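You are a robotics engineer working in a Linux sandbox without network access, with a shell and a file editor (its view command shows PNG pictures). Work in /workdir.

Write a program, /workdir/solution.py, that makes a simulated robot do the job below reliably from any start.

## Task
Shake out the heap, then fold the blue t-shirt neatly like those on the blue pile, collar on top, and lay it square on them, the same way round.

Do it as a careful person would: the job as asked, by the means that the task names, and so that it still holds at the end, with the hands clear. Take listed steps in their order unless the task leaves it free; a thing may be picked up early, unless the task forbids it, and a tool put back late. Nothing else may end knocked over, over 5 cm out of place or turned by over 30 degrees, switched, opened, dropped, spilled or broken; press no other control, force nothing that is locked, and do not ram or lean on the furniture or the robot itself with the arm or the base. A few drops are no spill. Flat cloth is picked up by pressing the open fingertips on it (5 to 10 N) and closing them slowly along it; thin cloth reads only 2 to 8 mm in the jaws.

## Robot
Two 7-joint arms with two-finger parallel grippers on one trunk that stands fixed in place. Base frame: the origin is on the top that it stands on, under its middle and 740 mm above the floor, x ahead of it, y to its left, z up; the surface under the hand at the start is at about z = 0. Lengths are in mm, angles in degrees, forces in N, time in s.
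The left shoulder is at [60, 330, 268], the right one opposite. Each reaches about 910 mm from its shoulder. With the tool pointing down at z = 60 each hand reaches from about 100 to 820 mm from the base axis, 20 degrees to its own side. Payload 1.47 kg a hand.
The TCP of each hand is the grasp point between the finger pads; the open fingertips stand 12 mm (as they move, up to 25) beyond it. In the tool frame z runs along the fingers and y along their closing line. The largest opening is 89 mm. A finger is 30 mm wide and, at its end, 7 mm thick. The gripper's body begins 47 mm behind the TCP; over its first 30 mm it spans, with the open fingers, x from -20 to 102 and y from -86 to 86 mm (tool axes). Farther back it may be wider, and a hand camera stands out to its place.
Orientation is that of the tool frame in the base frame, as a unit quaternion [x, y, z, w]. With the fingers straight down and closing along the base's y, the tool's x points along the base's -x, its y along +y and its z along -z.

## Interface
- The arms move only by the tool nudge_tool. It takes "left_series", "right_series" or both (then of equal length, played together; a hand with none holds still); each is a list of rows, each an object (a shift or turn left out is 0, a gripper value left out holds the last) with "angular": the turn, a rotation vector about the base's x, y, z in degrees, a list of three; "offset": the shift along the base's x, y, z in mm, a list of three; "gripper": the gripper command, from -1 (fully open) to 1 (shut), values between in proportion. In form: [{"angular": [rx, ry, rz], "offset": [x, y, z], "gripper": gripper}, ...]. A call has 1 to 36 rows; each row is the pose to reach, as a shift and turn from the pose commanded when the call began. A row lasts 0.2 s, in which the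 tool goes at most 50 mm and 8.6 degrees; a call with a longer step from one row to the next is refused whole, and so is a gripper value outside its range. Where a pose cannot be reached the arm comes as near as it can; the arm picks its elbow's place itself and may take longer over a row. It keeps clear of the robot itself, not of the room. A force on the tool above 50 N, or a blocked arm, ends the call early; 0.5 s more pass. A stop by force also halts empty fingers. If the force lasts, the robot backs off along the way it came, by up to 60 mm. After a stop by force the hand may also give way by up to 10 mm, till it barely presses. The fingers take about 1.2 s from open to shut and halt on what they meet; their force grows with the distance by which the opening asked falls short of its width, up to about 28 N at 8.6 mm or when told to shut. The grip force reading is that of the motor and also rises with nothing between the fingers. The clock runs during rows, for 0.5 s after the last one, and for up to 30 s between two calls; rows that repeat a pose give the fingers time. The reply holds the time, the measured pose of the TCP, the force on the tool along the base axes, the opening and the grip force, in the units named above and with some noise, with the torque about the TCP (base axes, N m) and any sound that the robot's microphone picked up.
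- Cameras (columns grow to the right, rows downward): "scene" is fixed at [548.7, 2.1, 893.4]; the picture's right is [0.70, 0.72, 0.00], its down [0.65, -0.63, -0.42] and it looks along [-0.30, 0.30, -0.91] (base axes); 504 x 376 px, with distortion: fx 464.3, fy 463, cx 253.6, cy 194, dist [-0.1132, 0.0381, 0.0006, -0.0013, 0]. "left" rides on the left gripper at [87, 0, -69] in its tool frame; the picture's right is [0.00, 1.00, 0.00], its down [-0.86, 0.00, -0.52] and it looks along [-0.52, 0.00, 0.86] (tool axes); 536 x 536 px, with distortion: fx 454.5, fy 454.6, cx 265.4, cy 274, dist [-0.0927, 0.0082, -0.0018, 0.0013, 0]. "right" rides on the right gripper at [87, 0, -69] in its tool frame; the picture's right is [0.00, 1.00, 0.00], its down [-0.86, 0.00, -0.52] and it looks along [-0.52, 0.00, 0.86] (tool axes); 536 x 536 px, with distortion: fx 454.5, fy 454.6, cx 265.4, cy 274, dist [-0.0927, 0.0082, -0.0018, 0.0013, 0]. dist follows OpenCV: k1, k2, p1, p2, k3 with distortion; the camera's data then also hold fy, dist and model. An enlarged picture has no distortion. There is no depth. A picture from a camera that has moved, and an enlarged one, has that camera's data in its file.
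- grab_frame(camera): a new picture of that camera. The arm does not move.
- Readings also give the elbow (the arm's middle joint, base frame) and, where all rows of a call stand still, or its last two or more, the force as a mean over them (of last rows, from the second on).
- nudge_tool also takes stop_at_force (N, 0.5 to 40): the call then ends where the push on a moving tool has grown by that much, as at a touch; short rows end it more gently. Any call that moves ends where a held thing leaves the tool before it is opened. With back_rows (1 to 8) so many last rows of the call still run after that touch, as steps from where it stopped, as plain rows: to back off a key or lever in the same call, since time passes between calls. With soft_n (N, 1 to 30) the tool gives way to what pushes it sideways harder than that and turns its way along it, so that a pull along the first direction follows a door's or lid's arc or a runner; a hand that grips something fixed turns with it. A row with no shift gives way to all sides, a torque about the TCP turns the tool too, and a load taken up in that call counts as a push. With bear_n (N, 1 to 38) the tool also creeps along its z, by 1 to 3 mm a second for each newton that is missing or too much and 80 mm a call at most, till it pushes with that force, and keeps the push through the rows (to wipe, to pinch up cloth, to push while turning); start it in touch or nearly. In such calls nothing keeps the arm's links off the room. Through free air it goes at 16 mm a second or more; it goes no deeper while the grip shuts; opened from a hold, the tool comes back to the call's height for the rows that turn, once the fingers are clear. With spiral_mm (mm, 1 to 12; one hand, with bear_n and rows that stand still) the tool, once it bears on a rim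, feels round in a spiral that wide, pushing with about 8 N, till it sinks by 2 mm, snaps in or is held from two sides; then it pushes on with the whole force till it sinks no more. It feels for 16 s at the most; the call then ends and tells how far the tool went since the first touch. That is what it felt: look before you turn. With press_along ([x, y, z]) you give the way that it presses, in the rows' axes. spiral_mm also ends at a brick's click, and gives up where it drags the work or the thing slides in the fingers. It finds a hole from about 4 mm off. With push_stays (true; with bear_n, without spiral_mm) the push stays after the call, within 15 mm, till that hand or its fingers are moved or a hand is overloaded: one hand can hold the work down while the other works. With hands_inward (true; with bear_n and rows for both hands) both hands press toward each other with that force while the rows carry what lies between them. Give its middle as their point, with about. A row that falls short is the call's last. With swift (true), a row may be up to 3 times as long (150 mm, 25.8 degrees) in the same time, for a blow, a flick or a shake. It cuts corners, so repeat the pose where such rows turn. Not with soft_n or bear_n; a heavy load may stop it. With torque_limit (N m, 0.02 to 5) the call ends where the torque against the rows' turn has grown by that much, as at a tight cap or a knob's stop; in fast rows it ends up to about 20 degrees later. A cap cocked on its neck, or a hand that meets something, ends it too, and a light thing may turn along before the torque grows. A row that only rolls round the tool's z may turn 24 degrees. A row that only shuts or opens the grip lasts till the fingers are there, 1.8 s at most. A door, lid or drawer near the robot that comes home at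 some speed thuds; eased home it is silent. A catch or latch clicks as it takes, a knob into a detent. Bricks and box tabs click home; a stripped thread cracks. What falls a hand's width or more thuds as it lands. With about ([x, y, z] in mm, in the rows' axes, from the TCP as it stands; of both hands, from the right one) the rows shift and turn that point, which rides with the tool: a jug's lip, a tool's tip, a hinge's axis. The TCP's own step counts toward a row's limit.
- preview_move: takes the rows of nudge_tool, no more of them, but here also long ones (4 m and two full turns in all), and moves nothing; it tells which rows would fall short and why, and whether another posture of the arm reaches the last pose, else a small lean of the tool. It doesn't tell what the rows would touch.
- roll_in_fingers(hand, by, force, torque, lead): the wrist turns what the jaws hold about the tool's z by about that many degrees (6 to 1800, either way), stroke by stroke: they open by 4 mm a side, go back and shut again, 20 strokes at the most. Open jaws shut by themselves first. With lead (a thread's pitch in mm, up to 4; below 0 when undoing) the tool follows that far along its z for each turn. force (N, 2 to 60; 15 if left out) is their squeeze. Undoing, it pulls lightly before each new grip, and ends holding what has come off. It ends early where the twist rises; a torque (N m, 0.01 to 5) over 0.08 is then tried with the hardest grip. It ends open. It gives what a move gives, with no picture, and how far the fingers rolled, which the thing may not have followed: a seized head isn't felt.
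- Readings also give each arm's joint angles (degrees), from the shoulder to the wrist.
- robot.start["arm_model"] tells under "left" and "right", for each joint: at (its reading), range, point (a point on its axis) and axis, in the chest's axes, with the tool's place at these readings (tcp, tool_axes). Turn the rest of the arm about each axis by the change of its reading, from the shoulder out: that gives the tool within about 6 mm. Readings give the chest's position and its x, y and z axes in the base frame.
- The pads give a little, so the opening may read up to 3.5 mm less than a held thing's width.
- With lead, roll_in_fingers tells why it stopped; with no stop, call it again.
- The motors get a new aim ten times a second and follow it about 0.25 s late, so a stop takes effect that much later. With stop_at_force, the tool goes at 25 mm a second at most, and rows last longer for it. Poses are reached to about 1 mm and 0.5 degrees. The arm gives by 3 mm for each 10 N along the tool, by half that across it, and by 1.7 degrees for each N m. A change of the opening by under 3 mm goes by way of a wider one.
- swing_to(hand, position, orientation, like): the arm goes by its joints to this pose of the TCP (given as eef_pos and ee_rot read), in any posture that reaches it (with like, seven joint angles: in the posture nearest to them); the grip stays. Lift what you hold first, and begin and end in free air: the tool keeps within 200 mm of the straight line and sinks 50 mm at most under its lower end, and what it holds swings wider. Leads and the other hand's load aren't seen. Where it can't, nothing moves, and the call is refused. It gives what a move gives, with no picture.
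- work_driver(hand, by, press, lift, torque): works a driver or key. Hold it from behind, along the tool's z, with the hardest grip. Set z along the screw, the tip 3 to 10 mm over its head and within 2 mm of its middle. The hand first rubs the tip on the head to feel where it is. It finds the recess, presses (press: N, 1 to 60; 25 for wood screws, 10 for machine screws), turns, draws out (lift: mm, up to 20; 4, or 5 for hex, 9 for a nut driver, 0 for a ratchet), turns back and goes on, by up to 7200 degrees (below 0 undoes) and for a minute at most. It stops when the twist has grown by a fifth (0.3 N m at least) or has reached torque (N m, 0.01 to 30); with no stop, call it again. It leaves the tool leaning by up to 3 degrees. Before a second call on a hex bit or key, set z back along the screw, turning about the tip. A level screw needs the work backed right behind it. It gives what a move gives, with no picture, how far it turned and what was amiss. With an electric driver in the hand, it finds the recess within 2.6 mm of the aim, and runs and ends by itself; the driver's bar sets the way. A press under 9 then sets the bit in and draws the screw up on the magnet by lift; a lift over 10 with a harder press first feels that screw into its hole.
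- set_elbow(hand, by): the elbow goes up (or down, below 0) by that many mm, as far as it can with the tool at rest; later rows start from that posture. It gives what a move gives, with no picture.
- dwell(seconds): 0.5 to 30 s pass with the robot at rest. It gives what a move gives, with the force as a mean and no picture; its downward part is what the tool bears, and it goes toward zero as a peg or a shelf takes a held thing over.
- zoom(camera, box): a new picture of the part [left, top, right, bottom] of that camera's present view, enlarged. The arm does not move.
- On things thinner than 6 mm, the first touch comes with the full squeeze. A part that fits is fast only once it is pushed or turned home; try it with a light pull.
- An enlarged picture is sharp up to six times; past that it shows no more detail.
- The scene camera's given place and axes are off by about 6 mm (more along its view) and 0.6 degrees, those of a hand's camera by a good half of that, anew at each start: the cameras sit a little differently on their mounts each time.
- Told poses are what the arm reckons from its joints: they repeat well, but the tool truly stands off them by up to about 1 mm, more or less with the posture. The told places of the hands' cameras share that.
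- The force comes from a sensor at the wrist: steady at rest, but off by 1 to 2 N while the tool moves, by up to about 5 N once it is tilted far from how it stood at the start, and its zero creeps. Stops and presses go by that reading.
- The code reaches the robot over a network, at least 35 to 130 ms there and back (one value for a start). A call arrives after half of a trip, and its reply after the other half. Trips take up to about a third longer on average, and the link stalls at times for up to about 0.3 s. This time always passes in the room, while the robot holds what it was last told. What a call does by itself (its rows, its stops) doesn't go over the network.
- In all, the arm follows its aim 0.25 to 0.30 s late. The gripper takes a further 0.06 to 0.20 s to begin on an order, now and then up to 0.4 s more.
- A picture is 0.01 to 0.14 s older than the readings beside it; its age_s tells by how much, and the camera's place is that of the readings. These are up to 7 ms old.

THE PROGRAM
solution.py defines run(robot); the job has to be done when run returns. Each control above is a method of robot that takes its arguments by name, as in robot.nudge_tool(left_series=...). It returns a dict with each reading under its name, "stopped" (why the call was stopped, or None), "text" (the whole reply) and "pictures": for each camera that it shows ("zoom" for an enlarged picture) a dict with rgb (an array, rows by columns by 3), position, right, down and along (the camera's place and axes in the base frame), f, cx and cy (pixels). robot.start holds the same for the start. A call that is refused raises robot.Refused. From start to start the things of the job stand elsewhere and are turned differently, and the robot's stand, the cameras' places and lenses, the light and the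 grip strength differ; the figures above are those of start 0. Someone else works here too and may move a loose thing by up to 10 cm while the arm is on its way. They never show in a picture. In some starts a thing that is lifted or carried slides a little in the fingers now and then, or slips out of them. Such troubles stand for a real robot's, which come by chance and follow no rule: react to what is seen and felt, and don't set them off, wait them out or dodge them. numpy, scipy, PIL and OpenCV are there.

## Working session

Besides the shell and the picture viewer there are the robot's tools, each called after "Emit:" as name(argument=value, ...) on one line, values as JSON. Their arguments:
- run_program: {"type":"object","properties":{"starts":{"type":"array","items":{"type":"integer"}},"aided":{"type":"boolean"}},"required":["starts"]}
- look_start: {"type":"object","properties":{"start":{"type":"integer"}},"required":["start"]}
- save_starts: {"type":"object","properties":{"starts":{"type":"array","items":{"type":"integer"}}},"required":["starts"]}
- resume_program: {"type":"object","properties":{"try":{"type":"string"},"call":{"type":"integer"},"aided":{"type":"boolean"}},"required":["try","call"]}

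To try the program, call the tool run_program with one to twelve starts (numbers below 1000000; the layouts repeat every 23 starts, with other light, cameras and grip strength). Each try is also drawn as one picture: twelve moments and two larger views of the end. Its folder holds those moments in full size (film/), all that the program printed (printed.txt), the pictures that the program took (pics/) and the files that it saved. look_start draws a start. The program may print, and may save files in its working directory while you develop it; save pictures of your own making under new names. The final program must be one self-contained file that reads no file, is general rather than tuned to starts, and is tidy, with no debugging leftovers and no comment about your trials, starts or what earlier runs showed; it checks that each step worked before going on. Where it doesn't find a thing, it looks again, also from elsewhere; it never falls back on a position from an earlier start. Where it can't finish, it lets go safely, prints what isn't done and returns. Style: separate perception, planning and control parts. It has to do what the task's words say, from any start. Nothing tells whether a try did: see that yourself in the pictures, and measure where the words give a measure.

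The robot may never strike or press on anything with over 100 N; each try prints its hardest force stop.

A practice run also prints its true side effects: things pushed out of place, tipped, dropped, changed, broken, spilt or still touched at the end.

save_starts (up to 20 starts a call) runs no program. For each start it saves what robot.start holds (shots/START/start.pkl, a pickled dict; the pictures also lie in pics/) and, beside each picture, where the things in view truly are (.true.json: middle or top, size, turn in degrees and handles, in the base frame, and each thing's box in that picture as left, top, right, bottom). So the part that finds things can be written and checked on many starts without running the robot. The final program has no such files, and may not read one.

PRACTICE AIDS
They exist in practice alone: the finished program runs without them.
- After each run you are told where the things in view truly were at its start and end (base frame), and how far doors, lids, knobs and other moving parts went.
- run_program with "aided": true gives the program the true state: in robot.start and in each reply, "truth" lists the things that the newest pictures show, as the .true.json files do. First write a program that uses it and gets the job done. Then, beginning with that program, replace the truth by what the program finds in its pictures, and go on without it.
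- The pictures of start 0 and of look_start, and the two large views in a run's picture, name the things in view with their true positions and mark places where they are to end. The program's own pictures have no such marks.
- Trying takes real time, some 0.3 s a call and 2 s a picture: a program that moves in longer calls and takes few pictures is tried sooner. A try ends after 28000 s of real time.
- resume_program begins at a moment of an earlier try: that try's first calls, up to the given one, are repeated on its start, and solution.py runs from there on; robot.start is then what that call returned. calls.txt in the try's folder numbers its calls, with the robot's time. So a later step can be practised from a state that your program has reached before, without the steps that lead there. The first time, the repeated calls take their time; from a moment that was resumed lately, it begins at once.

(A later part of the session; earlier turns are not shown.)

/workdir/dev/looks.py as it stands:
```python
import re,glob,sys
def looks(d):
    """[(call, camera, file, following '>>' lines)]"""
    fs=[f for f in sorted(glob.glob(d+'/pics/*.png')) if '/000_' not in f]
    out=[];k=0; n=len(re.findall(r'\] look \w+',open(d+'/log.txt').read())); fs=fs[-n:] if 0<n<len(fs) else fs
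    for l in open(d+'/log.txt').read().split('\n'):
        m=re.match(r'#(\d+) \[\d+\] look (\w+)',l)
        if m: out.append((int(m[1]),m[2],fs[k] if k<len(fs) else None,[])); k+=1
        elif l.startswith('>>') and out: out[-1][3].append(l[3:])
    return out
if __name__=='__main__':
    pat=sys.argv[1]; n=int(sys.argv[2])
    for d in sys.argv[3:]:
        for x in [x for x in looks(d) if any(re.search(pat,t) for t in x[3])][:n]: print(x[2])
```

```bash
cd /workdir/dev; cat parts/d_cloth*
```

```text
# ---------------------------------------------------------------------------------------------------
# Planning: the cloth
# ---------------------------------------------------------------------------------------------------

PINCH_GAP = 34.0
PINCH_HEIGHT = 6.0
HEM_GRIP = 142.0
SLEEVE_GRIP = 250.0
FOLD_GRIP = 14.0

# Paths of the hands as (s, z) in the frame where the shirt is to lie.
HANG, HANG_SHAKEN = (230, 425), (90, 395)
LAY = [(90, 345), (400, 35), (420, 10)]
RAISE = (230, 475)
FLING = [(270, 465), (-10, 465), (-10, 465), (120, 355), (400, 45), (425, 10)]


@dataclass
class Workplace:
    """Where the shirt is to lie, and on which side of it (+1 or -1 in t) the left hand works."""
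    frame: Frame
    left_side: int
    margin: float
    outline: np.ndarray


class Room:
    """A quick planar model of where cloth may lie and of where a hand can work."""

    def __init__(self, planner, pile, things):
        self.arms, self.table, self.pile = planner.arms, planner.table, pile
        self.things = cKDTree(np.vstack([things, [(1e4, 1e4)]]))
        self.posts = [arm.shoulder[:2] for arm in self.arms.values()] + [MAST.centres[0, :2]]
        self.pile_hand = min(HANDS, key=lambda hand: norm(pile.centre - self.arms[hand].shoulder[:2]))

    def margin(self, points):
        return np.min([self.table.inside(points) - 10, self.pile.distance(points) - 10,
                       self.things.query(points, distance_upper_bound=150)[0] - 30]
                      + [norm(points - post) - 75 for post in self.posts], 0)

    def reach(self, hand, xy, z):
        arm = self.arms[hand]
        base = arm.shoulder[:2]
        radius = norm(xy - base)
        outward = (xy - base) / radius[:, None]
        out, up = radius - arm.wrist_aside, z + 25 + arm.wrist_behind - arm.shoulder[2]
        span = np.hypot(out, up)
        bend = np.arccos(np.clip((arm.upper_arm ** 2 + span ** 2 - arm.forearm ** 2) / (2 * arm.upper_arm * span), -1, 1))
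        elbow = base + outward * (arm.upper_arm * np.cos(np.arctan2(up, out) + bend))[:, None]
        return np.min([arm.upper_arm + arm.forearm - 10 - span, radius - 215,
                       self.table.wall_distance(xy) - 85, self.table.wall_distance(base + outward * out[:, None]) - 125,
                       self.table.wall_distance(elbow) - 120, self.beside(hand, xy, MAST.centres[0, :2]) - 85,
                       norm(xy - MAST.centres[0, :2]) - 125,
                       norm(xy - self.arms[other(hand)].shoulder[:2]) - 170], 0)

    def beside(self, hand, xy, points):
        """How far points lie from the line between a shoulder and its hand."""
        base = self.arms[hand].shoulder[:2]
        share = np.clip(((points - base) * (xy - base)).sum(-1) / norm(xy - base) ** 2, 0, 1)
        return norm(base + share[:, None] * (xy - base) - points)


class WorkplaceFinder:
    """Rates all places and headings on the table."""

    def __init__(self, room):
        self.arms, self.room = room.arms, room
        middles = np.stack(np.meshgrid(np.arange(100, 700, 20.0), np.arange(-500, 500, 20.0)), -1).reshape(-1, 2)
        middles = middles[room.table.inside(middles) > 200]
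        self.angles = np.repeat(np.arange(0, 360, 7.5), len(middles))
        self.origins = np.tile(middles, (48, 1)) - SHIRT_LENGTH / 2 * direction(self.angles)

    def at(self, s, t):
        return self.origins + s * direction(self.angles) + t * direction(self.angles + 90)

    def both(self, left, right, z):
        """The margin with the two hands at (s, t) places, their arms not crossed."""
        left, right = self.at(*left), self.at(*right)
        apart = np.minimum(self.room.beside("left", left, right), self.room.beside("right", right, left))
        (lx, ly), (rx, ry) = (left - self.arms["right"].shoulder[:2]).T, (right - self.arms["right"].shoulder[:2]).T
        (ax, ay), (bx, by) = (left - self.arms["left"].shoulder[:2]).T, (right - self.arms["left"].shoulder[:2]).T
        crossed = (rx * ly - ry * lx < 0) & (bx * ay - by * ax < 0)
        return np.min([self.room.reach("left", left, z), self.room.reach("right", right, z), np.where(crossed, -200, apart - 100)], 0)

    def either(self, moves):
        """The margin of two-handed moves (first place, second place, z), whichever hand takes which."""
        return np.maximum(np.min([self.both(a, b, z) for a, b, z in moves], 0),
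                          np.min([self.both(b, a, z) for a, b, z in moves], 0))

    def free(self, outline):
        points = [self.at(s, t) for share in (1, 0.4) for s, t in densify(outline * [1.0, share], 60 / share)]
        return self.room.margin(np.array(points)).min(0)

    def best(self, outline, margins, half_span, path):
        """The best place with the left hand on either side, the better first; a far worse one is left out."""
        places, room = [], self.free(outline)
        for side in (1, -1):
            rated = np.array([room] + margins + [self.both((s, side * half_span), (s, -side * half_span), z) for s, z in path])
            i = np.argmin(np.exp(-np.clip(rated, -300, 300) / 15).sum(0))
            frame = Frame(self.origins[i], self.angles[i])
            places.append(Workplace(frame, side, float(rated[:, i].min()), frame.world(outline)))
        places.sort(key=lambda place: -place.margin)
        return [place for place in places if place.margin > min(-10.0, places[0].margin - 10)]

    def for_shaking(self):
        outline = np.array([(120, -170), (430, -260), (430, 260), (120, 170)])
        return self.best(outline, [], SLEEVE_GRIP, [HANG, HANG_SHAKEN] + LAY)

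    def for_folding(self):
        margins = [self.room.reach(self.room.pile_hand, self.at(225, 0), 0),
                   self.either([((s, 72), (s, -72), 10) for s in (425, 40)])]
        margins += [self.either([((120, side * 225), (415, side * 150), 0), ((120, -side * 50), (415, 0), 10)])
                    for side in (1, -1)]
        return self.best(OUTLINE, margins, HEM_GRIP, [RAISE] + FLING)


@dataclass
class Grip:
    """Where to pinch: the place, the heading from the edge into the cloth, the opening and the tips' height.

    The hand creeps inward as it shuts, by as much as the inner finger is not to pull at the top layer.
    """
    xy: np.ndarray
    inward: float
    gap: float = PINCH_GAP
    z: float = PINCH_HEIGHT
    lean: tuple = (0.0, 0.0)
    creep: float = 0.0

    def pose(self, xy=None, z=None, turn=0.0, gap=0.0):
        return fingertips(self.xy if xy is None else xy, self.z if z is None else z, self.inward + turn, gap, self.lean)


def approach_steps(grips):
    return [Step(tuple(g.pose(z=HOVER - 20, gap=g.gap) for g in grips)), Step(tuple(g.pose(gap=g.gap) for g in grips))]


def release_steps(last, gap, wipes=()):
    """Open, stroke the edges flat along the wipes, and rise."""
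    steps = [Step(tuple(p.moved(gap=gap) for p in last.poses), least_rows=3)]
    pairs = list(itertools.zip_longest(steps[0].poses, wipes, fillvalue=np.zeros(2)))
    if wipes:
        steps.append(Step(tuple(p.moved(wipe, 15, gap=gap) for p, wipe in pairs)))
    return steps + [Step(tuple(p.moved(1.5 * wipe, max(90, HOVER - p.position[2]), gap=gap) for p, wipe in pairs))]


def end_grips(patch):
    """Grips at the two ends of the cloth."""
    axis = np.linalg.eigh(np.cov(patch.points.T))[1][:, 1]
    return [Grip(patch.extreme(sign * axis, 12), heading(-sign * axis)) for sign in (1, -1)]


def corner_grips(patch, dice):
    """Pairs of grips at corners, in an order of chance that favours those that a hem or a seam may join."""
    def unlike_hem(pair):
        length = norm(pair[0].xy - pair[1].xy)
        hollow = np.abs(patch.depth_at(np.linspace(pair[0].xy, pair[1].xy, 9))).max()
        return abs(length - 290) + 2 * min(hollow, 60) + dice.uniform(0, 120)

    inward = [(p, heading(patch.points[norm(patch.points - p) < 45].mean(0) - p)) for p in patch.corners()]
    pairs = itertools.combinations([Grip(p + 8 * direction(way), way) for p, way in inward], 2)
    return sorted(([a, b] for a, b in pairs if 200 < norm(a.xy - b.xy) < 2 * SLEEVE_GRIP), key=unlike_hem)[:4]


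class Carry:
    """Poses of two grips, the left hand's first, that hold the shirt between them across a workplace."""

    def __init__(self, grips, place):
        self.grips, self.place = grips, place
        line = grips[0].xy - grips[1].xy
        self.middle, self.half = grips[0].xy - line / 2, norm(line) / 2
        self.line = 90 + wrap(heading(line) - 90)
        self.turn = 90 + wrap(place.frame.angle + 90 * place.left_side - 90) - self.line

    def step(self, middle, z, share=1.0, **options):
        arm = self.half * direction(self.line + share * self.turn)
        return Step(tuple(g.pose(middle + sign * arm, z, share * self.turn) for g, sign in zip(self.grips, (1, -1))),
                    **options)

    def through(self, path, **options):
        return [self.step(self.place.frame.at(s, 0), z, **options) for s, z in path]

    def shake(self):
        return self.through([HANG_SHAKEN, HANG_SHAKEN, HANG, HANG] * 3, pace=149.0, swift=True)


@dataclass
class Fold:
    """Pinched edges carried inward by their travels, on arcs about the crease, and drawn apart to stay taut."""
    grips: list
    travels: list
    landing: float
    tension: float = 0.0
    reaching: float = 0.0

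    @property
    def wipes(self):
        return [18.0 * direction(grip.inward) for grip in self.grips]

    def steps(self, deeper=(0.0, 0.0)):
        """The steps, for pinches that were set so much deeper into the cloth than planned."""
        steps, apart = [], self.tension * unit(self.grips[0].xy - self.grips[-1].xy)
        for angle in (30, 60, 90, 120, 150, 170, 180):
            poses = []
            for grip, travel, depth, sign in zip(self.grips, self.travels, deeper, (1, -1)):
                ahead = depth + 14 + (travel - 2 * depth - 14) * (1 - np.cos(np.radians(angle))) / 2
                rise = (travel - 6) / 2 * np.sin(np.radians(angle)) * (0.85 if travel > 200 else 1.0)
                xy = grip.xy + ahead * direction(grip.inward) + sign * apart * min(1.0, angle / 60)
                lean = grip.lean + self.reaching * angle / 180 * direction(grip.inward)
                poses.append(replace(grip, lean=lean).pose(xy, rise + self.landing * angle / 180))
            steps.append(Step(tuple(poses), least_rows=2))
        return steps


def sleeve_folds(patch, frame):
    """Ways to fold the sleeves that lie out in along the side seams: both at once, or one of them."""
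    grips, travels = [], []
    for side in (1, -1):
        deep = frame.local(patch.view.xy[patch.depth > 11]) * [1, side]
        upper = deep[deep[:, 0] < 230]
        s, t = upper[upper[:, 1] > upper[:, 1].max() - 8].mean(0)
        if t > SHIRT_HALF_WIDTH + 22:
            grips.append(Grip(frame.at(s, side * t), frame.angle - 90 * side))
            travels.append(2 * (t - SHIRT_HALF_WIDTH) - 16 + np.interp(t, (180, 225), (20, 0)))
    print("sleeves", [frame.local(g.xy).round().tolist() for g in grips])  # dbg
    return [Fold(grips, travels, 12.0)] * (len(grips) == 2) + [Fold([g], [way], 12.0) for g, way in zip(grips, travels)]


def side_fold(patch, frame, side, width):
    """Fold a side in by its shoulder and its hem corner, toward a strip of a width that tapers to the hem."""
    inward = frame.angle - 90 * side
    hem = edge_along(patch, frame.at(300, side * 130), frame.angle) + 300
    shoulder, corner = [(s, edge_along(patch, frame.at(s, 0), inward + 180) - 10) for s in (110, hem - 25)]
    opposite = np.mean([edge_along(patch, frame.at(s, 0), inward) for s in (110, 180, 250)])
    crease = width / 2 + (np.clip(width / 2 - opposite, -8, 8) if opposite < 120 else 0.0)
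    return Fold([Grip(frame.at(s, side * t), inward) for s, t in (shoulder, corner)],
                [2 * (shoulder[1] - crease) - 7, corner[1] + SHIRT_HALF_WIDTH - 2 * crease - 24], 12.0)


def half_folds(patch, strip):
    """Ways to fold a strip by its shoulders over its hem; the hands lean apart and ahead to get room."""
    frame, sides = strip.frame, (1, -1)
    for reaching, lean in itertools.product((0, 12, 24), (11, 17)):
        t = min(72.0, strip.width / 2 - 13)
        starts = [100 - edge_along(patch, frame.at(100, side * t), frame.angle + 180, 6) + 14 for side in sides]
        grips = [Grip(frame.at(s, side * t), frame.angle, 44.0, 8.0, -side * lean * frame.across)
                 for s, side in zip(starts, sides)]
        yield Fold(grips, [strip.length - 2 * s for s in starts], 24.0, 6.0, reaching)


class Tow:
    """Draws a folded shirt by its fold over the table and up onto the pile, from the collar's end.

    It is never let hang, for its sides would spring open. Like a trailer it turns about a point behind the hand.
    """

    TRAIL = 150.0
    HEIGHT = 35.0

    def __init__(self, bundle, pile):
        self.bundle, self.pile, frame = bundle, pile, bundle.frame
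        xy = frame.at(bundle.length - FOLD_GRIP, 0)
        self.at_pile = pile.distance(xy) < 40
        self.grip = Grip(xy, frame.angle + 180, 44.0, 9.0 + self.at_pile * (pile.height + 8), creep=18.0)

    def track(self, run_up, lead_out, lead_in):
        """The turning point's frames on a Bezier curve from where it lies to a place before the pile."""
        start, goal = self.grip.xy - self.TRAIL * self.bundle.frame.along, self.pile.frame.at(-run_up, 0)
        knots = np.array([start, start + lead_out * self.bundle.frame.along, goal - lead_in * self.pile.frame.along, goal])
        k = np.linspace(0, 1, 200)[:, None]
        points = np.hstack([(1 - k) ** 3, 3 * k * (1 - k) ** 2, 3 * k * k * (1 - k), k ** 3]) @ knots
        headings = [self.bundle.frame.angle, *map(heading, np.diff(points, axis=0)[1:]), self.pile.frame.angle]
        angles = np.degrees(np.unwrap(np.radians(headings)))
        progress = np.r_[0, np.cumsum(norm(np.diff(points, axis=0)) / 50 + np.abs(np.diff(angles)) / 15)]
        picks = np.linspace(0, progress[-1], int(progress[-1]) + 2)
        return [Frame(np.array([x, y]), angle)
                for x, y, angle in zip(*(np.interp(picks, progress, values) for values in (*points.T, angles)))]

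    def tracks(self, room):
        """Tracks, first those with clear ground, easy reach, little turning and a straight run at the pile."""
        if self.at_pile:
            return [[]]
        body = Box(Frame(np.array([self.TRAIL + FOLD_GRIP - self.bundle.length, 0]), 0), self.bundle.length - 40, self.bundle.width)
        outline, rated = densify(body.corners(), 60), []
        for run_up, *leads in itertools.product((70, 100, 140, 180, 220, 280), *[(15, 60, 110, 160, 220, 320)] * 2):
            frames = self.track(run_up, *leads)
            turns = np.abs(np.diff([frame.angle for frame in frames]))
            twisting = np.maximum(0, turns - 0.6 * norm(np.diff([frame.origin for frame in frames], axis=0))).sum()
            ground = room.margin(np.vstack([frame.world(outline) for frame in frames[1:-3] or frames])).min()
            reach = room.reach(room.pile_hand, np.array([frame.at(self.TRAIL, 0) for frame in frames]), self.HEIGHT).min()
            rated.append((twisting + 0.3 * turns.sum() + 0.6 * max(0, 180 - run_up) - 4 * min(0.0, ground + 10) - 6 * min(0.0, reach - 10), frames))
        return [frames for _, frames in sorted(rated, key=lambda option: option[0])[:8]]

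    def steps_onto_pile(self, track):
        """The steps along a track and over the pile; the last one sets the fold down."""
        start, pile = self.bundle.frame.angle, self.pile
        path = [(frame.at(self.TRAIL, 0), frame.angle - start) for frame in track]
        turn = path[-1][1] if path else wrap(pile.frame.angle - start)
        now = pile.frame.local(path[-1][0] if path else self.grip.xy)[0]
        end = (pile.length + self.bundle.length) / 2 - FOLD_GRIP
        path += [(pile.frame.at(s, 0), turn) for s in (-30, 70) if s > now + 15]
        heights = [np.interp(pile.distance(xy), (-70, 30, 130), (pile.height + 80, pile.height + 60, self.HEIGHT)) for xy, _ in path]
        return [Step((self.grip.pose(xy, z, yaw),), 28.0) for (xy, yaw), z in zip(path, heights)] + [
            Step((self.grip.pose(pile.frame.at(max(now, end - 25), 0), pile.height + 45, turn),), 25.0),
            Step((self.grip.pose(pile.frame.at(end, 0), pile.height + 20, turn),), 15.0)]

    def steps_along(self, track):
        """The steps along a track that ends on the table."""
        start, last = self.bundle.frame.angle, track[-1]
        return [Step((self.grip.pose(frame.at(self.TRAIL + ahead, 0), z, frame.angle - start),), 28.0)
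                for frame, ahead, z in [(frame, 0, self.HEIGHT) for frame in track] + [(last, 15, 14.0)]]


def smoothing_steps(frame, z, gaps, drift=0.0):
    """The fingertips at a frame's origin, opening across it and drifting aside by a share of that."""
    return [Step((fingertips(frame.at(0, drift * (gap - gaps[0])), z, frame.angle + 90, gap),)) for gap in gaps]
```

```bash
cd /workdir/dev; cat parts/f_job*
```

```text
# ---------------------------------------------------------------------------------------------------
# The job
# ---------------------------------------------------------------------------------------------------

class Job:
    """Each stage looks at the shirt, does one thing to it and names the stage that comes next."""

    ROUNDS = 70

    def __init__(self, robot):
        self.robot = robot
        self.planner = ArmPlanner(robot.start)
        self.hands = Hands(robot, self.planner)
        self.ground = Ground()
        self.pile = self.region = self.patch = self.frame = self.workplaces = None
        self.shakes = self.smoothings = 0
        self.flung = self.on_pile = False
        self.open_sides = ()
        self.dice = np.random.default_rng(0)

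    def run(self):
        stage, setbacks = self.survey, 0
        for _ in range(self.ROUNDS):
            try:
                stage, setbacks = stage(), 0
            except Setback as setback:
                print(f"Setback: {setback}")
                self.let_go()
                setbacks += 1
                if setbacks == 3 and stage != self.survey:
                    stage, setbacks = self.start_over("the last step failed three times"), 0
            if stage is None:
                return True
        return False

    def start_over(self, reason):
        print(f"Starting over: {reason}.")
        self.flung = False
        self.shakes += 1
        return self.take_off if self.on_pile else self.spread

    # Looking

    def view(self, region, height=0.0, cell=2.0, **options):
        hand, goals = self.planner.viewpoint(region, self.hands.stances(), **options)
        self.hands.travel(goals)
        self.hands.set_gaps({hand: OPEN})
        shot, half = self.hands.shot(hand), np.ptp(region, axis=0).max() / 2 + 110
        self.ground.add(shot)
        return hand, TopView(shot, (region.min(0) + region.max(0)) / 2, half, height, cell)

    def look_round(self):
        """Pictures all round, for which only the wrists turn."""
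        shots = [self.hands.shot(camera) for camera in ("scene",) + HANDS]
        for hand in HANDS:
            arm, joints = self.planner.arms[hand], self.hands.stances()[hand].joints
            rolls = sorted(wrap(joints[6] + np.array([120.0, 240.0])).clip(-165, 165), key=lambda r: abs(r - joints[6]))
            for roll in rolls:
                self.hands.swing(hand, arm.stance(np.r_[joints[:6], roll]))
                shots.append(self.hands.shot(hand))
        for shot in shots:
            self.ground.add(shot)
        return shots

    def cloth_in(self, view, with_pile=False):
        allowed = self.planner.table.inside(view.xy) > -20
        if self.pile is not None and not with_pile:
            on_top = view.xy + (view.camera[:2] - view.xy) * (self.pile.height - view.height) / (view.camera[2] - view.height)
            allowed &= (self.pile.distance(view.xy) > 18) & (self.pile.distance(on_top) > 18)
        return view.patches(allowed)

    def survey(self):
        shots = self.look_round()
        self.planner.table = find_table(shots)
        print("table", [(round(heading(n)), round(o)) for n, o in self.planner.table.edges], len(self.planner.table.walls))  # dbg
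        patches = [p for shot in shots for p in self.cloth_in(TopView(shot, (400, 100), 650, 30.0, 2.5))]
        piles = [box for box in map(folded_shirt, patches) if box is not None]
        if not piles:
            piles = [Box(Frame(p.emblem.mean(0) - [110, 0], 0), 220, 220, 30.0)
                     for p in sorted(patches, key=lambda p: -len(p.emblem))[:1] if len(p.emblem) > 100]
        if not piles:
            self.look_elsewhere()
            raise Setback("the pile is not in sight")
        self.pile = piles[0]
        self.measure_pile(with_height=True)
        self.region = self.search(shots)
        return self.spread

    def look_elsewhere(self):
        stances = self.hands.stances()
        for hand in HANDS:
            places = self.planner.resting_places(hand, stances[hand])
            self.hands.travel({hand: places[min(len(places) - 1, 6)]} if places else {})

    def search(self, shots):
        """The region of the largest piece of cloth, other than the pile, that the shots show."""
        patches = [p for shot in shots for p in self.cloth_in(TopView(shot, (400, 100), 650, 10.0, 4.0))]
        if not patches:
            self.look_elsewhere()
            raise Setback("the shirt is not in sight")
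        return surroundings(max(patches, key=lambda p: p.area * (1.0 if p.whole else 0.5)).outline, 35)

    def measure_pile(self, with_height=False):
        for margin in (45, 130):
            hand, view = self.view(densify(self.pile.corners(margin), 50), self.pile.height, 1.5)
            found = [p for p in self.cloth_in(view, with_pile=True) if p.whole and folded_shirt(p)]
            if found:
                break
        else:
            raise Setback("the pile is not where it was")
        patch = min(found, key=lambda p: norm(p.centre - self.pile.centre))
        if with_height:
            patch = self.at_true_height(hand, patch)
        self.pile, self.workplaces = folded_shirt(patch), None
        print("pile", self.pile.centre.round(), round(self.pile.frame.angle, 1), round(self.pile.length), round(self.pile.width), round(self.pile.height))  # dbg

    def at_true_height(self, hand, patch):
        """The pile's patch redrawn at its own height, which a second view from beside the first gives."""
        def redrawn(shot, height):
            found = self.cloth_in(TopView(shot, patch.centre, 220, height, 1.5), with_pile=True)
            found = [p for p in found if 0.8 < len(p.emblem) / len(patch.emblem) < 1.25]
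            if not found:
                raise Setback("the pile could not be measured")
            return min(found, key=lambda p: norm(p.centre - patch.centre))

        self.hands.follow([Step({hand: self.planner.beside(hand, self.hands.stances(), self.hands.pose(hand))})])
        height = emblem_height(patch, redrawn(self.hands.shot(hand), patch.view.height))
        return redrawn(patch.view.shot, height)

    def shirt(self):
        """The shirt as it lies now."""
        for attempt in range(4):
            if self.patch is not None:
                break
            if self.region is None:
                self.region = self.search(self.look_round())
            patches = self.cloth_in(self.view(self.region, 4.0)[1])
            if not patches:
                self.region = None
            elif patches[0].whole or attempt == 3:
                self.patch, self.region = patches[0], surroundings(patches[0].outline, 35)
            else:
                self.region = surroundings(patches[0].outline, 60)
        if self.patch is None:
            raise Setback("the shirt is not in sight")
        return self.patch

    def room(self):
        return Room(self.planner, self.pile, self.ground.things(self.planner.table))

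    def places(self):
        """The workplaces for shaking and for folding, on ground that has been seen to be clear."""
        for _ in range(3 if self.workplaces is None else 0):
            finder = WorkplaceFinder(self.room())
            self.workplaces = {"shake": finder.for_shaking(), "fold": finder.for_folding()}
            regions = [surroundings(places[0].outline, 30) for places in self.workplaces.values()]
            print("places", len(self.ground.things(self.planner.table)), [(p.frame.origin.round().tolist(), p.frame.angle, round(p.margin)) for ps in self.workplaces.values() for p in ps], [round(self.ground.share_unseen(r), 2) for r in regions])  # dbg
            unseen = max(regions, key=self.ground.share_unseen)
            if self.ground.share_unseen(unseen) < 0.12:
                break
            self.view(unseen)
        return self.workplaces

    # Handling

    def best_of(self, options):
        """Of (grips, steps, hands, extra) options, the first that can be done with ease, else the easiest."""
        best = None
        for grips, steps, choices, extra in options:
            plan = self.planner.plan(approach_steps(grips) + steps, self.hands.stances(), choices)
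            print("  plan", plan.hands, plan.turns, round(max(plan.margin, -999)))  # dbg
            if plan.margin > -8 and (best is None or plan.margin > best[1].margin):
                best = grips, plan, extra
            if plan.margin > 5:
                break
        return best

    def set_out(self, plan, gaps):
        """Bring the plan's hands to their first stances, and an idle one out of their way."""
        goals = dict(zip(plan.hands, plan.stances))
        for idle in set(HANDS) - set(plan.hands):
            goals[idle] = self.planner.out_of_the_way(idle, self.hands.stances()[idle], plan.swept.gap_to)
        self.hands.set_gaps(dict(zip(plan.hands, gaps)))
        self.hands.travel(goals)

    def grasp(self, grips, plan):
        """Bring the hands over the grips, see that the cloth is still there, and pinch it."""
        patch, self.patch = self.patch, None
        self.set_out(plan, [grip.gap for grip in grips])
        for hand, grip in zip(plan.hands, grips):
            if differs(patch, TopView(self.hands.shot(hand), grip.xy, 70, patch.view.height), grip.xy):
                self.region = surroundings(patch.outline, 100)
                raise Setback("the cloth has been moved")
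        return self.hands.take(plan.assign(approach_steps(grips))[1].poses, dict(zip(plan.hands, grips)))

    def let_go(self):
        """Lower what the hands hold, open them and lift them clear."""
        self.patch = None
        shut = [hand for hand in HANDS if self.hands.gaps[hand] < 10]
        poses = {hand: self.hands.pose(hand) for hand in shut if self.hands.opening(hand) > Hands.HOLDING}
        try:
            if poses:
                floor = {hand: 45 + self.pile.height * (self.pile.distance(p.position[:2]) < 40) for hand, p in poses.items()}
                self.region = None
                self.hands.follow([Step({hand: p.moved(z=min(0.0, floor[hand] - p.position[2])) for hand, p in poses.items()})])
        except Setback as setback:
            print(f"Setback: {setback}")
        try:
            self.hands.set_gaps({hand: PINCH_GAP for hand in shut})
            self.hands.rise()
        except Setback as setback:
            print(f"Setback: {setback}")

    # Spreading

    def spread(self):
        self.places()
        patch = self.shirt()
        hem = find_hem(patch) if self.shakes else None
        print("spread: area", round(patch.area / 1000), "hem", hem and round(hem[1]), "print", patch.shows_print())  # dbg
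        if hem is None:
            self.shake_out(patch)
        elif self.flung and not patch.shows_print() and self.lies_flat(patch, hem[0]):
            self.open_sides = (1, -1)
            return self.fold_sleeves
        else:
            self.fling(patch, *hem)
        return self.spread

    def lies_flat(self, patch, hem):
        length = -hem.local(patch.outline)[:, 0].min()
        self.frame, misfit = fit_shirt(patch, Frame(hem.at(-length, 0), hem.angle))
        print("  flat? length", round(length), "misfit", round(misfit, 1), self.frame)  # dbg
        return misfit < 5.0 and length > SHIRT_LENGTH - 45

    def shake_out(self, patch):
        """Take the cloth at two places, draw it taut, shake it and lay it down."""
        heaped = patch.area < 45000
        pairs = ([] if heaped or self.shakes < 2 else corner_grips(patch, self.dice)) + [end_grips(patch)]

        def options():
            for pair, place, order in itertools.product(pairs, self.places()["shake"], (1, -1)):
                carry = Carry(pair[::order], place)
                lift = [carry.step(carry.middle, 125, 0.0)]
                carry.half = min(carry.half + 60 * heaped, SLEEVE_GRIP)
                lift += carry.through([HANG])
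                carry.half = SLEEVE_GRIP
                yield carry.grips, lift + carry.through([HANG, HANG_SHAKEN] + LAY), [HANDS], (lift, carry)

        found = self.best_of(options())
        if found is None:
            return self.drag(pairs[-1])
        grips, plan, (lift, carry) = found
        self.grasp(grips, plan)
        self.shakes, self.flung = self.shakes + 1, False
        self.hands.follow(plan.assign(lift))
        self.hands.check_hold(HANDS)
        carry.half = SLEEVE_GRIP + 20
        self.hands.follow(plan.assign(carry.through([HANG], pace=20.0)), stop_at_force=3)
        carry.half = min(SLEEVE_GRIP + 5, norm(self.hands.pose("left").position - self.hands.pose("right").position) / 2)
        self.hands.follow(plan.assign(carry.shake() + carry.through(LAY)))
        self.hands.release(HANDS, 30.0)
        self.region = carry.place.frame.world(densify(np.array([(90, -190), (460, -300), (460, 300), (90, 190)]), 50))

    def drag(self, ends):
        """Draw the end of the cloth that is nearer to the workplace toward it."""
        middle = self.places()["shake"][0].frame.at(230, 0)
        centre = self.patch.centre

        def options():
            for grip in sorted(ends, key=lambda g: norm(g.xy - middle)):
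                way = unit(middle - centre) * np.clip(norm(middle - centre) - 60, 80, 220)
                steps = [Step((grip.pose(z=40),)), Step((grip.pose(grip.xy + way, 30),)), Step((grip.pose(grip.xy + way, 12),))]
                yield [grip], steps, None, (steps, way)

        found = self.best_of(options())
        if found is None:
            raise Setback("the cloth is out of reach")
        grips, plan, (steps, way) = found
        outline = self.patch.outline
        self.grasp(grips, plan)
        self.hands.follow(plan.assign(steps))
        self.hands.release(plan.hands, 30.0)
        self.region = surroundings(np.vstack([outline, outline + way]), 35)

    def fling(self, patch, hem, width):
        """Take the hem by its corners, shake the shirt and throw it out on its front."""
        corners = {}
        for side in (1, -1):
            t = side * (width / 2 - 18)
            corners[side] = Grip(hem.at(edge_along(patch, hem.at(-60, t), hem.angle) - 60 - 8, t), hem.angle + 180)
        face_down = -1 if patch.shows_print() else 1

        def options(flip):
            for place in self.places()["fold"]:
                grips = [corners[flip * place.left_side], corners[-flip * place.left_side]]
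                carry = Carry(grips, place)
                lift = [carry.step(carry.middle, 60, 0.0)]
                carry.half = min(carry.half + 4, HEM_GRIP)
                lift += [carry.step(place.frame.at(RAISE[0], 0), 225, 0.5)] + carry.through([RAISE])
                yield grips, lift + carry.through(FLING), [HANDS], (place, lift, carry)

        found = self.best_of(options(face_down)) or self.best_of(options(-face_down))
        if found is None:
            return self.shake_out(patch)
        grips, plan, (place, lift, carry) = found
        self.grasp(grips, plan)
        self.hands.follow(plan.assign(lift))
        self.hands.check_hold(HANDS)
        self.hands.follow(plan.assign(carry.through(FLING, pace=140.0, swift=True)))
        self.hands.release(HANDS, 30.0)
        self.flung = True
        self.region = surroundings(place.frame.world(OUTLINE), 35)

    # Folding

    def fold(self, folds):
        found = self.best_of((fold.grips, fold.steps() + release_steps(fold.steps()[-1], 22.0, fold.wipes), None, fold)
                             for fold in folds)
        if found is None:
            raise Setback("the edge to be folded is out of reach")
        grips, plan, fold = found
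        self.hands.follow(plan.assign(fold.steps(self.grasp(grips, plan))))
        self.hands.release(plan.hands, 22.0, fold.wipes)

    def still_flat(self, patch):
        self.frame, misfit = fit_shirt(patch, self.frame, self.open_sides)
        print("side: misfit", round(misfit, 1), self.frame)  # dbg
        return misfit < 8 and not patch.shows_print()

    def fold_sleeves(self):
        patch = self.shirt()
        if not self.still_flat(patch):
            return self.start_over("the shirt no longer lies flat")
        folds = sleeve_folds(patch, self.frame)
        if not folds:
            return self.fold_side
        self.fold(folds)
        return self.fold_sleeves

    def fold_side(self):
        patch = self.shirt()
        if not self.still_flat(patch):
            return self.start_over("the shirt no longer lies flat")
        self.fold([side_fold(patch, self.frame, self.open_sides[0], self.pile.width + 3)])
        self.open_sides = self.open_sides[1:]
        return self.fold_side if self.open_sides else self.fold_half

    def fold_half(self):
        patch = self.shirt()
        strip = fit_box(patch, self.frame.angle)
        frame = strip.frame
        print("half: strip", round(strip.length), round(strip.width), "out", round(strip.distance(patch.outline).max()), [(s, round(edge_along(patch, frame.at(s, 0), frame.angle + 90)), round(edge_along(patch, frame.at(s, 0), frame.angle - 90))) for s in (60, 130, 200, 300, 400)])  # dbg
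        flaw = shape_flaw(patch, strip, self.pile, SHIRT_LENGTH)
        if flaw:
            return self.start_over(flaw)
        self.fold(half_folds(patch, strip))
        self.region = densify(Box(Frame(frame.at(strip.length / 2, 0), frame.angle), strip.length / 2, strip.width).corners(50), 50)
        return self.transfer

    # Stacking

    def transfer(self):
        self.measure_pile()
        patch = self.shirt()
        bundle = folded_shirt(patch)
        if bundle is None:
            print("transfer: none")  # dbg
            return self.start_over("the last fold went awry")
        print("transfer: bundle", round(bundle.length), round(bundle.width), "out", round(bundle.distance(patch.outline).max()), "emblem", len(patch.emblem) and bundle.frame.local(patch.emblem.mean(0)).round(), len(patch.emblem) * 4)  # dbg
        flaw = shape_flaw(patch, bundle, self.pile, self.pile.length + 6)
        if flaw:
            return self.start_over(flaw)
        self.tow(bundle)
        return self.inspect if self.on_pile else self.transfer

    def tow(self, bundle):
        """Draw the folded shirt onto the pile, or half the way if that takes more than one grip."""
        tow = Tow(bundle, self.pile)
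        tracks = tow.tracks(self.room())

        def best(ways):
            return self.best_of(([tow.grip], steps + release_steps(steps[-1], 35.0), None, steps) for steps in ways)

        whole = best(map(tow.steps_onto_pile, tracks))
        found = whole or best(tow.steps_along(track[:len(track) // 2]) for track in tracks if len(track) > 8)
        if found is None:
            raise Setback("the pile is out of reach")
        grips, plan, steps = found
        self.grasp(grips, plan)
        self.hands.follow(plan.assign(steps[:-1]))
        self.hands.check_hold(plan.hands)
        self.hands.follow(plan.assign(steps[-1:]), stop_at_force=2.5)
        end = steps[-1].poses[0]
        ahead = Frame(end.position[:2], end.yaw - 90)
        self.hands.release(plan.hands, 35.0)
        self.region = densify(replace(bundle, frame=Frame(ahead.at(FOLD_GRIP - bundle.length, 0), ahead.angle)).corners(50), 50)
        self.on_pile, self.smoothings = whole is not None, 0

    def pile_top(self):
        """The cloth that lies on the pile, together with the pile."""
        for margin in (45, 150):
            view = self.view(densify(self.pile.corners(margin), 50), self.pile.height + 18, 1.5)[1]
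            patches = [p for p in self.cloth_in(view, with_pile=True) if p.depth_at(self.pile.centre[None])[0] > 0]
            if patches and (patches[0].whole or margin > 45):
                return patches[0]
        raise Setback("the pile is not where it was")

    def inspect(self):
        patch = self.pile_top()
        stacking = Stacking.of(patch, self.pile)
        if stacking is None:
            return self.start_over("the print does not show")
        box, local = fit_box(patch, self.pile.frame.angle), self.pile.frame.local(patch.outline)  # dbg
        print("inspect: box", round(box.length), round(box.width), round(box.frame.angle - self.pile.frame.angle, 1), "s", local[:, 0].min().round(), (local[:, 0].max() - self.pile.length).round(), "t", (local[:, 1].min() + self.pile.width / 2).round(), (local[:, 1].max() - self.pile.width / 2).round(), "emblem", stacking.emblem.round(), round(len(patch.emblem) * 2.25), "slack", round(stacking.slack), "skew", round(stacking.skew))  # dbg
        if stacking.slack > 4 and stacking.overhang < 24 and self.smoothings < 2:
            self.smooth(stacking)
            return self.inspect
        return self.start_over(stacking.flaw()) if stacking.flaw() else None

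    def smooth(self, stacking):
        """Set the fingertips lightly on both sides of the ridge and spread them, more to the side that has room."""
        frame = Frame(self.pile.frame.world(stacking.emblem + [25 * self.smoothings - 25, 0]), self.pile.frame.angle)
        floor, gap = self.pile.height + 6, np.interp(stacking.slack, (4, 12), (56, 32))
        self.smoothings += 1
        rehearsal = smoothing_steps(frame, HOVER - 20, [gap]) + smoothing_steps(frame, floor, [gap, OPEN])
        plan = self.planner.plan(rehearsal, self.hands.stances())
        if plan.margin < 0:
            return
        hand = plan.hands[0]
        self.set_out(plan, [gap])
        self.hands.follow(plan.assign(smoothing_steps(frame, floor + 42, [gap])))
        touch = plan.assign([replace(rehearsal[1], pace=10.0)])
        self.hands.follow(touch, stop_at_force=2)
        z = floor + self.hands.pose(hand).position[2] - touch[0].poses[hand].position[2]
        print("  contact", round(z - floor))  # dbg
        self.hands.follow(plan.assign(smoothing_steps(frame, z, [*np.arange(gap, OPEN, 6), OPEN, OPEN, OPEN],
                                                      np.clip(-stacking.aside / 20, -0.4, 0.4))))
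        self.hands.rise()

    def take_off(self):
        """Lift the shirt off the pile by its near end and lay it on the table."""
        self.patch = self.pile_top()
        pile, middle = self.pile, self.places()["shake"][0].frame.at(260, 0)
        end = self.patch.extreme(-pile.frame.along, 15) + 12 * pile.frame.along
        grip = Grip(end, pile.frame.angle, 44.0, 9.0 + (pile.height + 8) * (pile.distance(end) < 30))
        before = pile.frame.at(-120, 0)
        beyond = middle + 120 * unit(middle - before)
        steps = [Step((grip.pose(xy, z),)) for xy, z in ((end, 250), (before, 420), (middle, 380), (beyond, 30))]
        found = self.best_of([([grip], steps, None, None)])
        if found is None:
            raise Setback("the pile is out of reach")
        plan = found[1]
        self.grasp([grip], plan)
        self.hands.follow(plan.assign(steps))
        self.hands.check_hold(plan.hands)
        self.hands.release(plan.hands, 30.0)
        self.on_pile = False
        self.measure_pile()
        self.region = surroundings(np.array([middle]), 230)
        return self.spread


def run(robot):
    if not Job(robot).run():
        print("Not done: the shirt does not lie neatly folded on the pile.")
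```

```bash
cd /workdir/dev; cat mock.py mock2.py devrun.py rep.py truth.py; ls ../runs | tail -30; nproc
```

```text
from layouts import *
import main
from geo import load
class Fake:
    class Refused(Exception): pass
    def __init__(s,st,pl):
        s.start=st; s.pl=pl; s.st={h:pl.arms[h].stance(np.array(st[h+'_joint angles'])) for h in HANDS}; s.g={h:89 for h in HANDS}; s.t=0; s.minm=999; s.log=True
    def reply(s):
        r={'stopped':None}
        for h in HANDS:
            r.update({h+'_eef_pos':s.st[h].tcp.tolist(),h+'_ee_rot':Rotation.from_matrix(s.st[h].axes).as_quat().tolist(),h+'_joint angles':s.st[h].joints.tolist(),h+'_finger_gap':max(s.g[h],4),h+'_wrist_force':[0,0,0]})
        return r
    def nudge_tool(s,**k):
        o=dict(s.st); n=max(len(k.get(h+'_series',[])) for h in HANDS); m=999; assert n<=36; prev={h:(np.zeros(3),np.eye(3)) for h in HANDS}
        for i in range(n):
            for h in HANDS:
                if h+'_series' in k:
                    r=k[h+'_series'][i]; off=np.array(r.get('offset',[0,0,0])); M=turn_matrix(np.radians(r.get('angular',[0,0,0]))); f=3 if k.get('swift') else 1
                    assert norm(off-prev[h][0])<=50*f and np.degrees(norm(turn_vector(M@prev[h][1].T)))<=8.6*f; prev[h]=(off,M)
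                    P=type('P',(),dict(position=o[h].tcp+off,axes=M@o[h].axes)); s.st[h],miss=s.pl.arms[h].approach(s.st[h],P,rounds=20); s.g[h]=(1-r['gripper'])*44.5
                    m=min(m,s.pl.margin(h,s.st[h],s.g[h]))
            m=min(m,s.st['left'].body(s.g['left']).gap_to(s.st['right'].body(s.g['right'])))
        s.t+=n*.2+.5; s.minm=min(s.minm,m)
        if s.log: print(f'   nudge {n} m{m:.0f}',[s.st[h].tcp.round().astype(int).tolist() for h in HANDS])
        return s.reply()
    def swing_to(s,hand,position,orientation,like):
        d=np.abs(s.st[hand].joints-like).max(); s.t+=.8+d/48; s.st[hand]=s.pl.arms[hand].stance(np.array(like))
        if s.log: print('   swing',hand,round(d),np.round(position).astype(int).tolist(),np.round(like).astype(int).tolist())
        return s.reply()
    def grab_frame(s,camera): return {'pictures':{camera:s.pic}}
if __name__=='__main__':
    st,pl,pile,heap=layout(2); R=Fake(st,pl); J=Job(R); J.planner.table=pl.table; J.pile=pile; J.shakes=1; J.ground.things=lambda t:np.zeros((0,2)); J.ground.share_unseen=lambda p:0
    main.differs=lambda *a:False; J.measure_pile=lambda:None
    osh=J.hands.shot; J.hands.shot=lambda c:Shot(R.pic,False)
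    J.region=surroundings(np.array([[400.,100]]),200)
    def do(stage,f):
        R.pic=load('/workdir/runs/'+f); J.patch=None; t=time.time(); n=stage(); print('==',f,'->',n and n.__name__,round(time.time()-t,1),'t',round(R.t))
    g=lambda d:sorted(glob.glob(f'/workdir/runs/{d}/pics/*left.png'))
    J.shakes=0; do(J.spread,'020_start2302/pics/007_right.png')
    do(J.spread,'019_start531/pics/017_left.png'); do(J.spread,'019_start531/pics/031_left.png'); do(J.fold_side,'019_start531/pics/031_left.png')
    a=g('012_start71'); print(a); do(J.fold_side,a[-2][14:]); do(J.fold_half,a[-1][14:]); a=g('017_start71'); do(J.transfer,a[-2][14:]); do(J.inspect,a[-1][14:])
from mock import *
n=int(sys.argv[1])
st,pl,pile,heap=layout(n); R=Fake(st,pl); R.log=False; J=Job(R); J.planner.table=pl.table; J.pile=replace(pile,height=34); J.shakes=1; J.flung=True; J.ground.things=lambda t:np.zeros((0,2)); J.ground.share_unseen=lambda p:0
main.differs=lambda *a:False; J.measure_pile=lambda:None
J.hands.shot=lambda c:Shot(R.pic,False)
J.region=surroundings(np.array([[400.,100]]),250)
main.print=print
import variant; variant.apply(main,0,int(sys.argv[2]),print)
from looks import looks
def pic(d,pat): return load([x for x in looks('/workdir/runs/'+d) if any(pat in t for t in x[3])][-1][2])
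def do(stage,p):
    R.pic=p; J.patch=None; t=time.time(); n=stage(); print('==',n and n.__name__,round(time.time()-t,1),'t',round(R.t),R.minm)
do(J.spread,pic('027_start2356','flat')); do(J.fold_sleeves,pic('027_start2356','flat')); do(J.fold_side,pic('027_start2356','flat'))
of=J.fold
def f(x):
    of(x); R.pic=pic('027_start2356','transfer:')
J.fold=f
do(J.fold_half,pic('027_start2356','half:'))
J.inspect=lambda:None
do(J.transfer,load('/workdir/runs/028_start2356/pics/119_right.png')); print(J.frame,J.pile.frame)
import os,time,builtins,traceback,shutil,numpy as np
shutil.copy('/workdir/dev/main.py','main_used.py')
import main
T0=time.time()
def log(*a):
    with open('log.txt','a') as f: builtins.print(*a,file=f)
main.print=lambda *a:log('>>',*a)
def runno(): return int(os.getcwd().split('/')[-1].split('_')[0])
def startno(): return int(os.getcwd().split('start')[-1].split('_')[0])
class Proxy:
    def __init__(s,r): s.r=r; s.start=r.start; s.Refused=r.Refused; s.n=0; s.seen=None; s.tr(r.start)
    def tr(s,l):
        for t in l.get('truth',[]) or []:
            if t['name']=='blue t-shirt':
                k={k:v for k,v in t.items() if k not in('name','box')}
                if k!=s.seen: log('   T',k); s.seen=k
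            elif t['name']=='folded blue t-shirt' and t['centre'][2]>25:
                k=(t['centre'],t['yaw'])
                if k!=getattr(s,'pile',None) if 'pile' in s.__dict__ else True: log('   P',k); s.pile=k
    def __getattr__(s,name):
        f=getattr(s.r,name)
        def call(**kw):
            s.n+=1
            try: l=f(**kw)
            except s.r.Refused as e: log(f'#{s.n} {name} REFUSED {e}'); raise
            if name=='grab_frame': log(f'#{s.n} [{time.time()-T0:.0f}] look',kw['camera']); s.tr(l); return l
            extra=[x[:200] for x in l['text'].split('\n') if not any(x.startswith(k) for k in('hardest','stops so','left_','right_','time','chest','left joints','right joints'))]
            rows=len(kw.get('left_series') or kw.get('right_series') or [])
            st=' '.join(f"{h[0]}{[int(x) for x in l[h+'_eef_pos']]} g{l[h+'_finger_gap']} F{np.linalg.norm(l[h+'_wrist_force']):.0f}" for h in('left','right'))
            j=''
            if name=='swing_to': j=f" {kw['hand'][0]} dq{np.abs(np.array(l[kw['hand']+'_joint angles'])-kw['like']).max():.0f} {[int(x) for x in l[kw['hand']+'_joint angles']]}"
            if extra: j+=f" J{l['left_joint angles']}{l['right_joint angles']}"
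            log(f"#{s.n} [{time.time()-T0:.0f}] t={l['time']} {name[:5]} {rows or ''} {[k for k in kw if k in('swift','bear_n','stop_at_force')] or ''} {st}{j} {extra or ''}")
            return l
        return call
def run(robot):
    try:
        import variant; variant.apply(main,runno(),startno(),log)
        main.run(Proxy(robot))
    except variant.Stop: pass
    except Exception: log(traceback.format_exc()); builtins.print(traceback.format_exc()[-300:])
"""rep.py RUN: short text report + view/a.png with spread, strip, bundle, end for each start"""
import sys,glob,re; sys.path.insert(0,'/workdir/dev')
from looks import looks
import cv2,numpy as np,geo
ds=sorted(glob.glob(f'/workdir/runs/{sys.argv[1]}_start*')); cols=[]; S=int(sys.argv[2]) if len(sys.argv)>2 else 250
pats=sys.argv[3].split(',') if len(sys.argv)>3 else ['flat','half:','transfer:','inspect']
for d in ds:
    T=open(d+'/log.txt').read(); out=[]
    for l in T.split('\n'):
        if l.startswith('variant'): out.append(l)
        if 'Error' in l or 'REFUSED' in l: out.append(l[:120])
        if not l.startswith('>>'): continue
        l=l[3:].strip()
        if l.startswith('spread'): out.append('S'+l.split()[2])
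        elif l.startswith('plan'): m=int(l.split()[-1]); out+=[f'[{m}]'] if -999<m<5 else []
        elif l.startswith('flat?'): out.append('flat '+re.sub(r'\s+',' ',re.search(r'length (.*) Frame',l)[1].replace('misfit ','').replace('sleeves ','')))
        elif l.startswith('half'): w=eval(l[l.index('['):]); out.append('strip '+' '.join(l.split()[2:4])+' '+'/'.join(str(a+b) for s,a,b in w))
        elif l.startswith('transfer'): out.append(re.sub(r'\s+',' ',l[10:]))
        elif l.startswith('pinch'): out+=['p'+'/'.join(re.findall(r'[\d.]+',l))] if min(map(float,re.findall(r'[\d.]+',l)))<2.1 else []
        elif not l.startswith(('table','pile [','places','cuff','grips','side:','folded','contact')): out.append(l[:150])
    P=set(re.findall(r'   P \(\[(\d+)\.0, (-?\d+)',T)); P=np.array(list(P),float)
    tz=re.findall(r"'top_z': ([\d.]+)",T); t=re.findall(r' t=([\d.]+)',T)
    print(d[-4:],f'L{int(d.split("start")[-1])%23}',' | '.join(out),'| top',tz[-1:] ,'t',t[-1:],'PILE MOVED' if len(P) and np.ptp(P,axis=0).max()>6 else '')
    L=looks(d); r=[]
    for pat in pats:
        k=-2 if pat.endswith('2') else -1; pat=pat.rstrip('2')
        x=[x for x in L if any(pat in t for t in x[3])]
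        if len(x)<-k: x=[]
        if not x: r.append(np.zeros((S,S,3),np.uint8)); continue
        im=geo.load(x[k][2])['rgb']
        hsv=cv2.cvtColor(im,cv2.COLOR_RGB2HSV); m=((hsv[...,0]>90)&(hsv[...,0]<115)&(hsv[...,1]>90)).astype(np.uint8)
        n,lab,st,c=cv2.connectedComponentsWithStats(m); i=1+np.argmax(st[1:,4]); cx,cy=st[i,0]+st[i,2]/2,st[i,1]+st[i,3]/2; h=int(max(st[i,2:4])/2+12)
        r.append(cv2.resize(cv2.getRectSubPix(im,(2*h,2*h),(cx,cy)),(S,S),interpolation=cv2.INTER_AREA)[:,:,::-1])
    c=np.vstack(r); cv2.putText(c,d[-4:],(3,14),0,0.5,(0,0,255),1,cv2.LINE_AA); cols.append(c)
while len(cols)%6: cols.append(np.zeros_like(cols[0]))
cv2.imwrite('/workdir/view/a.png',np.vstack([np.hstack(cols[i:i+6]) for i in range(0,len(cols),6)]))
import sys,glob,re,numpy as np
for r in sys.argv[1:]:
  for d in sorted(glob.glob(f'/workdir/runs/{r}*')):
    T=open(d+'/log.txt').read(); out=[]
    P=re.findall(r'   P (.*)',T); 
    if not P: continue
    c,yaw=eval(P[-1]); a=np.radians(yaw-90); A=np.array([[np.cos(a),np.sin(a)],[-np.sin(a),np.cos(a)]])
    Ts=[eval(x) for x in re.findall(r'   T (.*)',T)]
    for t in Ts[-3:]:
        if 'corners' not in t: continue
        q=np.array(t['corners'])[:,:2]; out.append(f"{sorted(np.round([np.linalg.norm(q[0]-q[1]),np.linalg.norm(q[1]-q[2])]).astype(int).tolist())} top {t['top_z']:.0f}")
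    t=Ts[-1]; q=(np.array(t['corners'])[:,:2]-c[:2])@A.T
    print(d[-4:],' | '.join(out),'corners',q.round().astype(int).tolist(),'pile moved',np.round(np.linalg.norm(np.array(eval(P[0])[0])-c)))
print(t)
035_start2392
035_start2393
035_start2394
035_start2396
035_start2398
035_start2399
035_start2400
035_start2401
035_start2402
035_start2403
035_start2407
035_start2409
036_start2403
037_start2403
038_start2403
039_start2415
039_start2416
039_start2417
039_start2419
039_start2420
039_start2421
039_start2423
039_start2424
039_start2426
039_start2427
039_start2430
039_start2435
040_start2424
041_start2424
042_start2424
2
```

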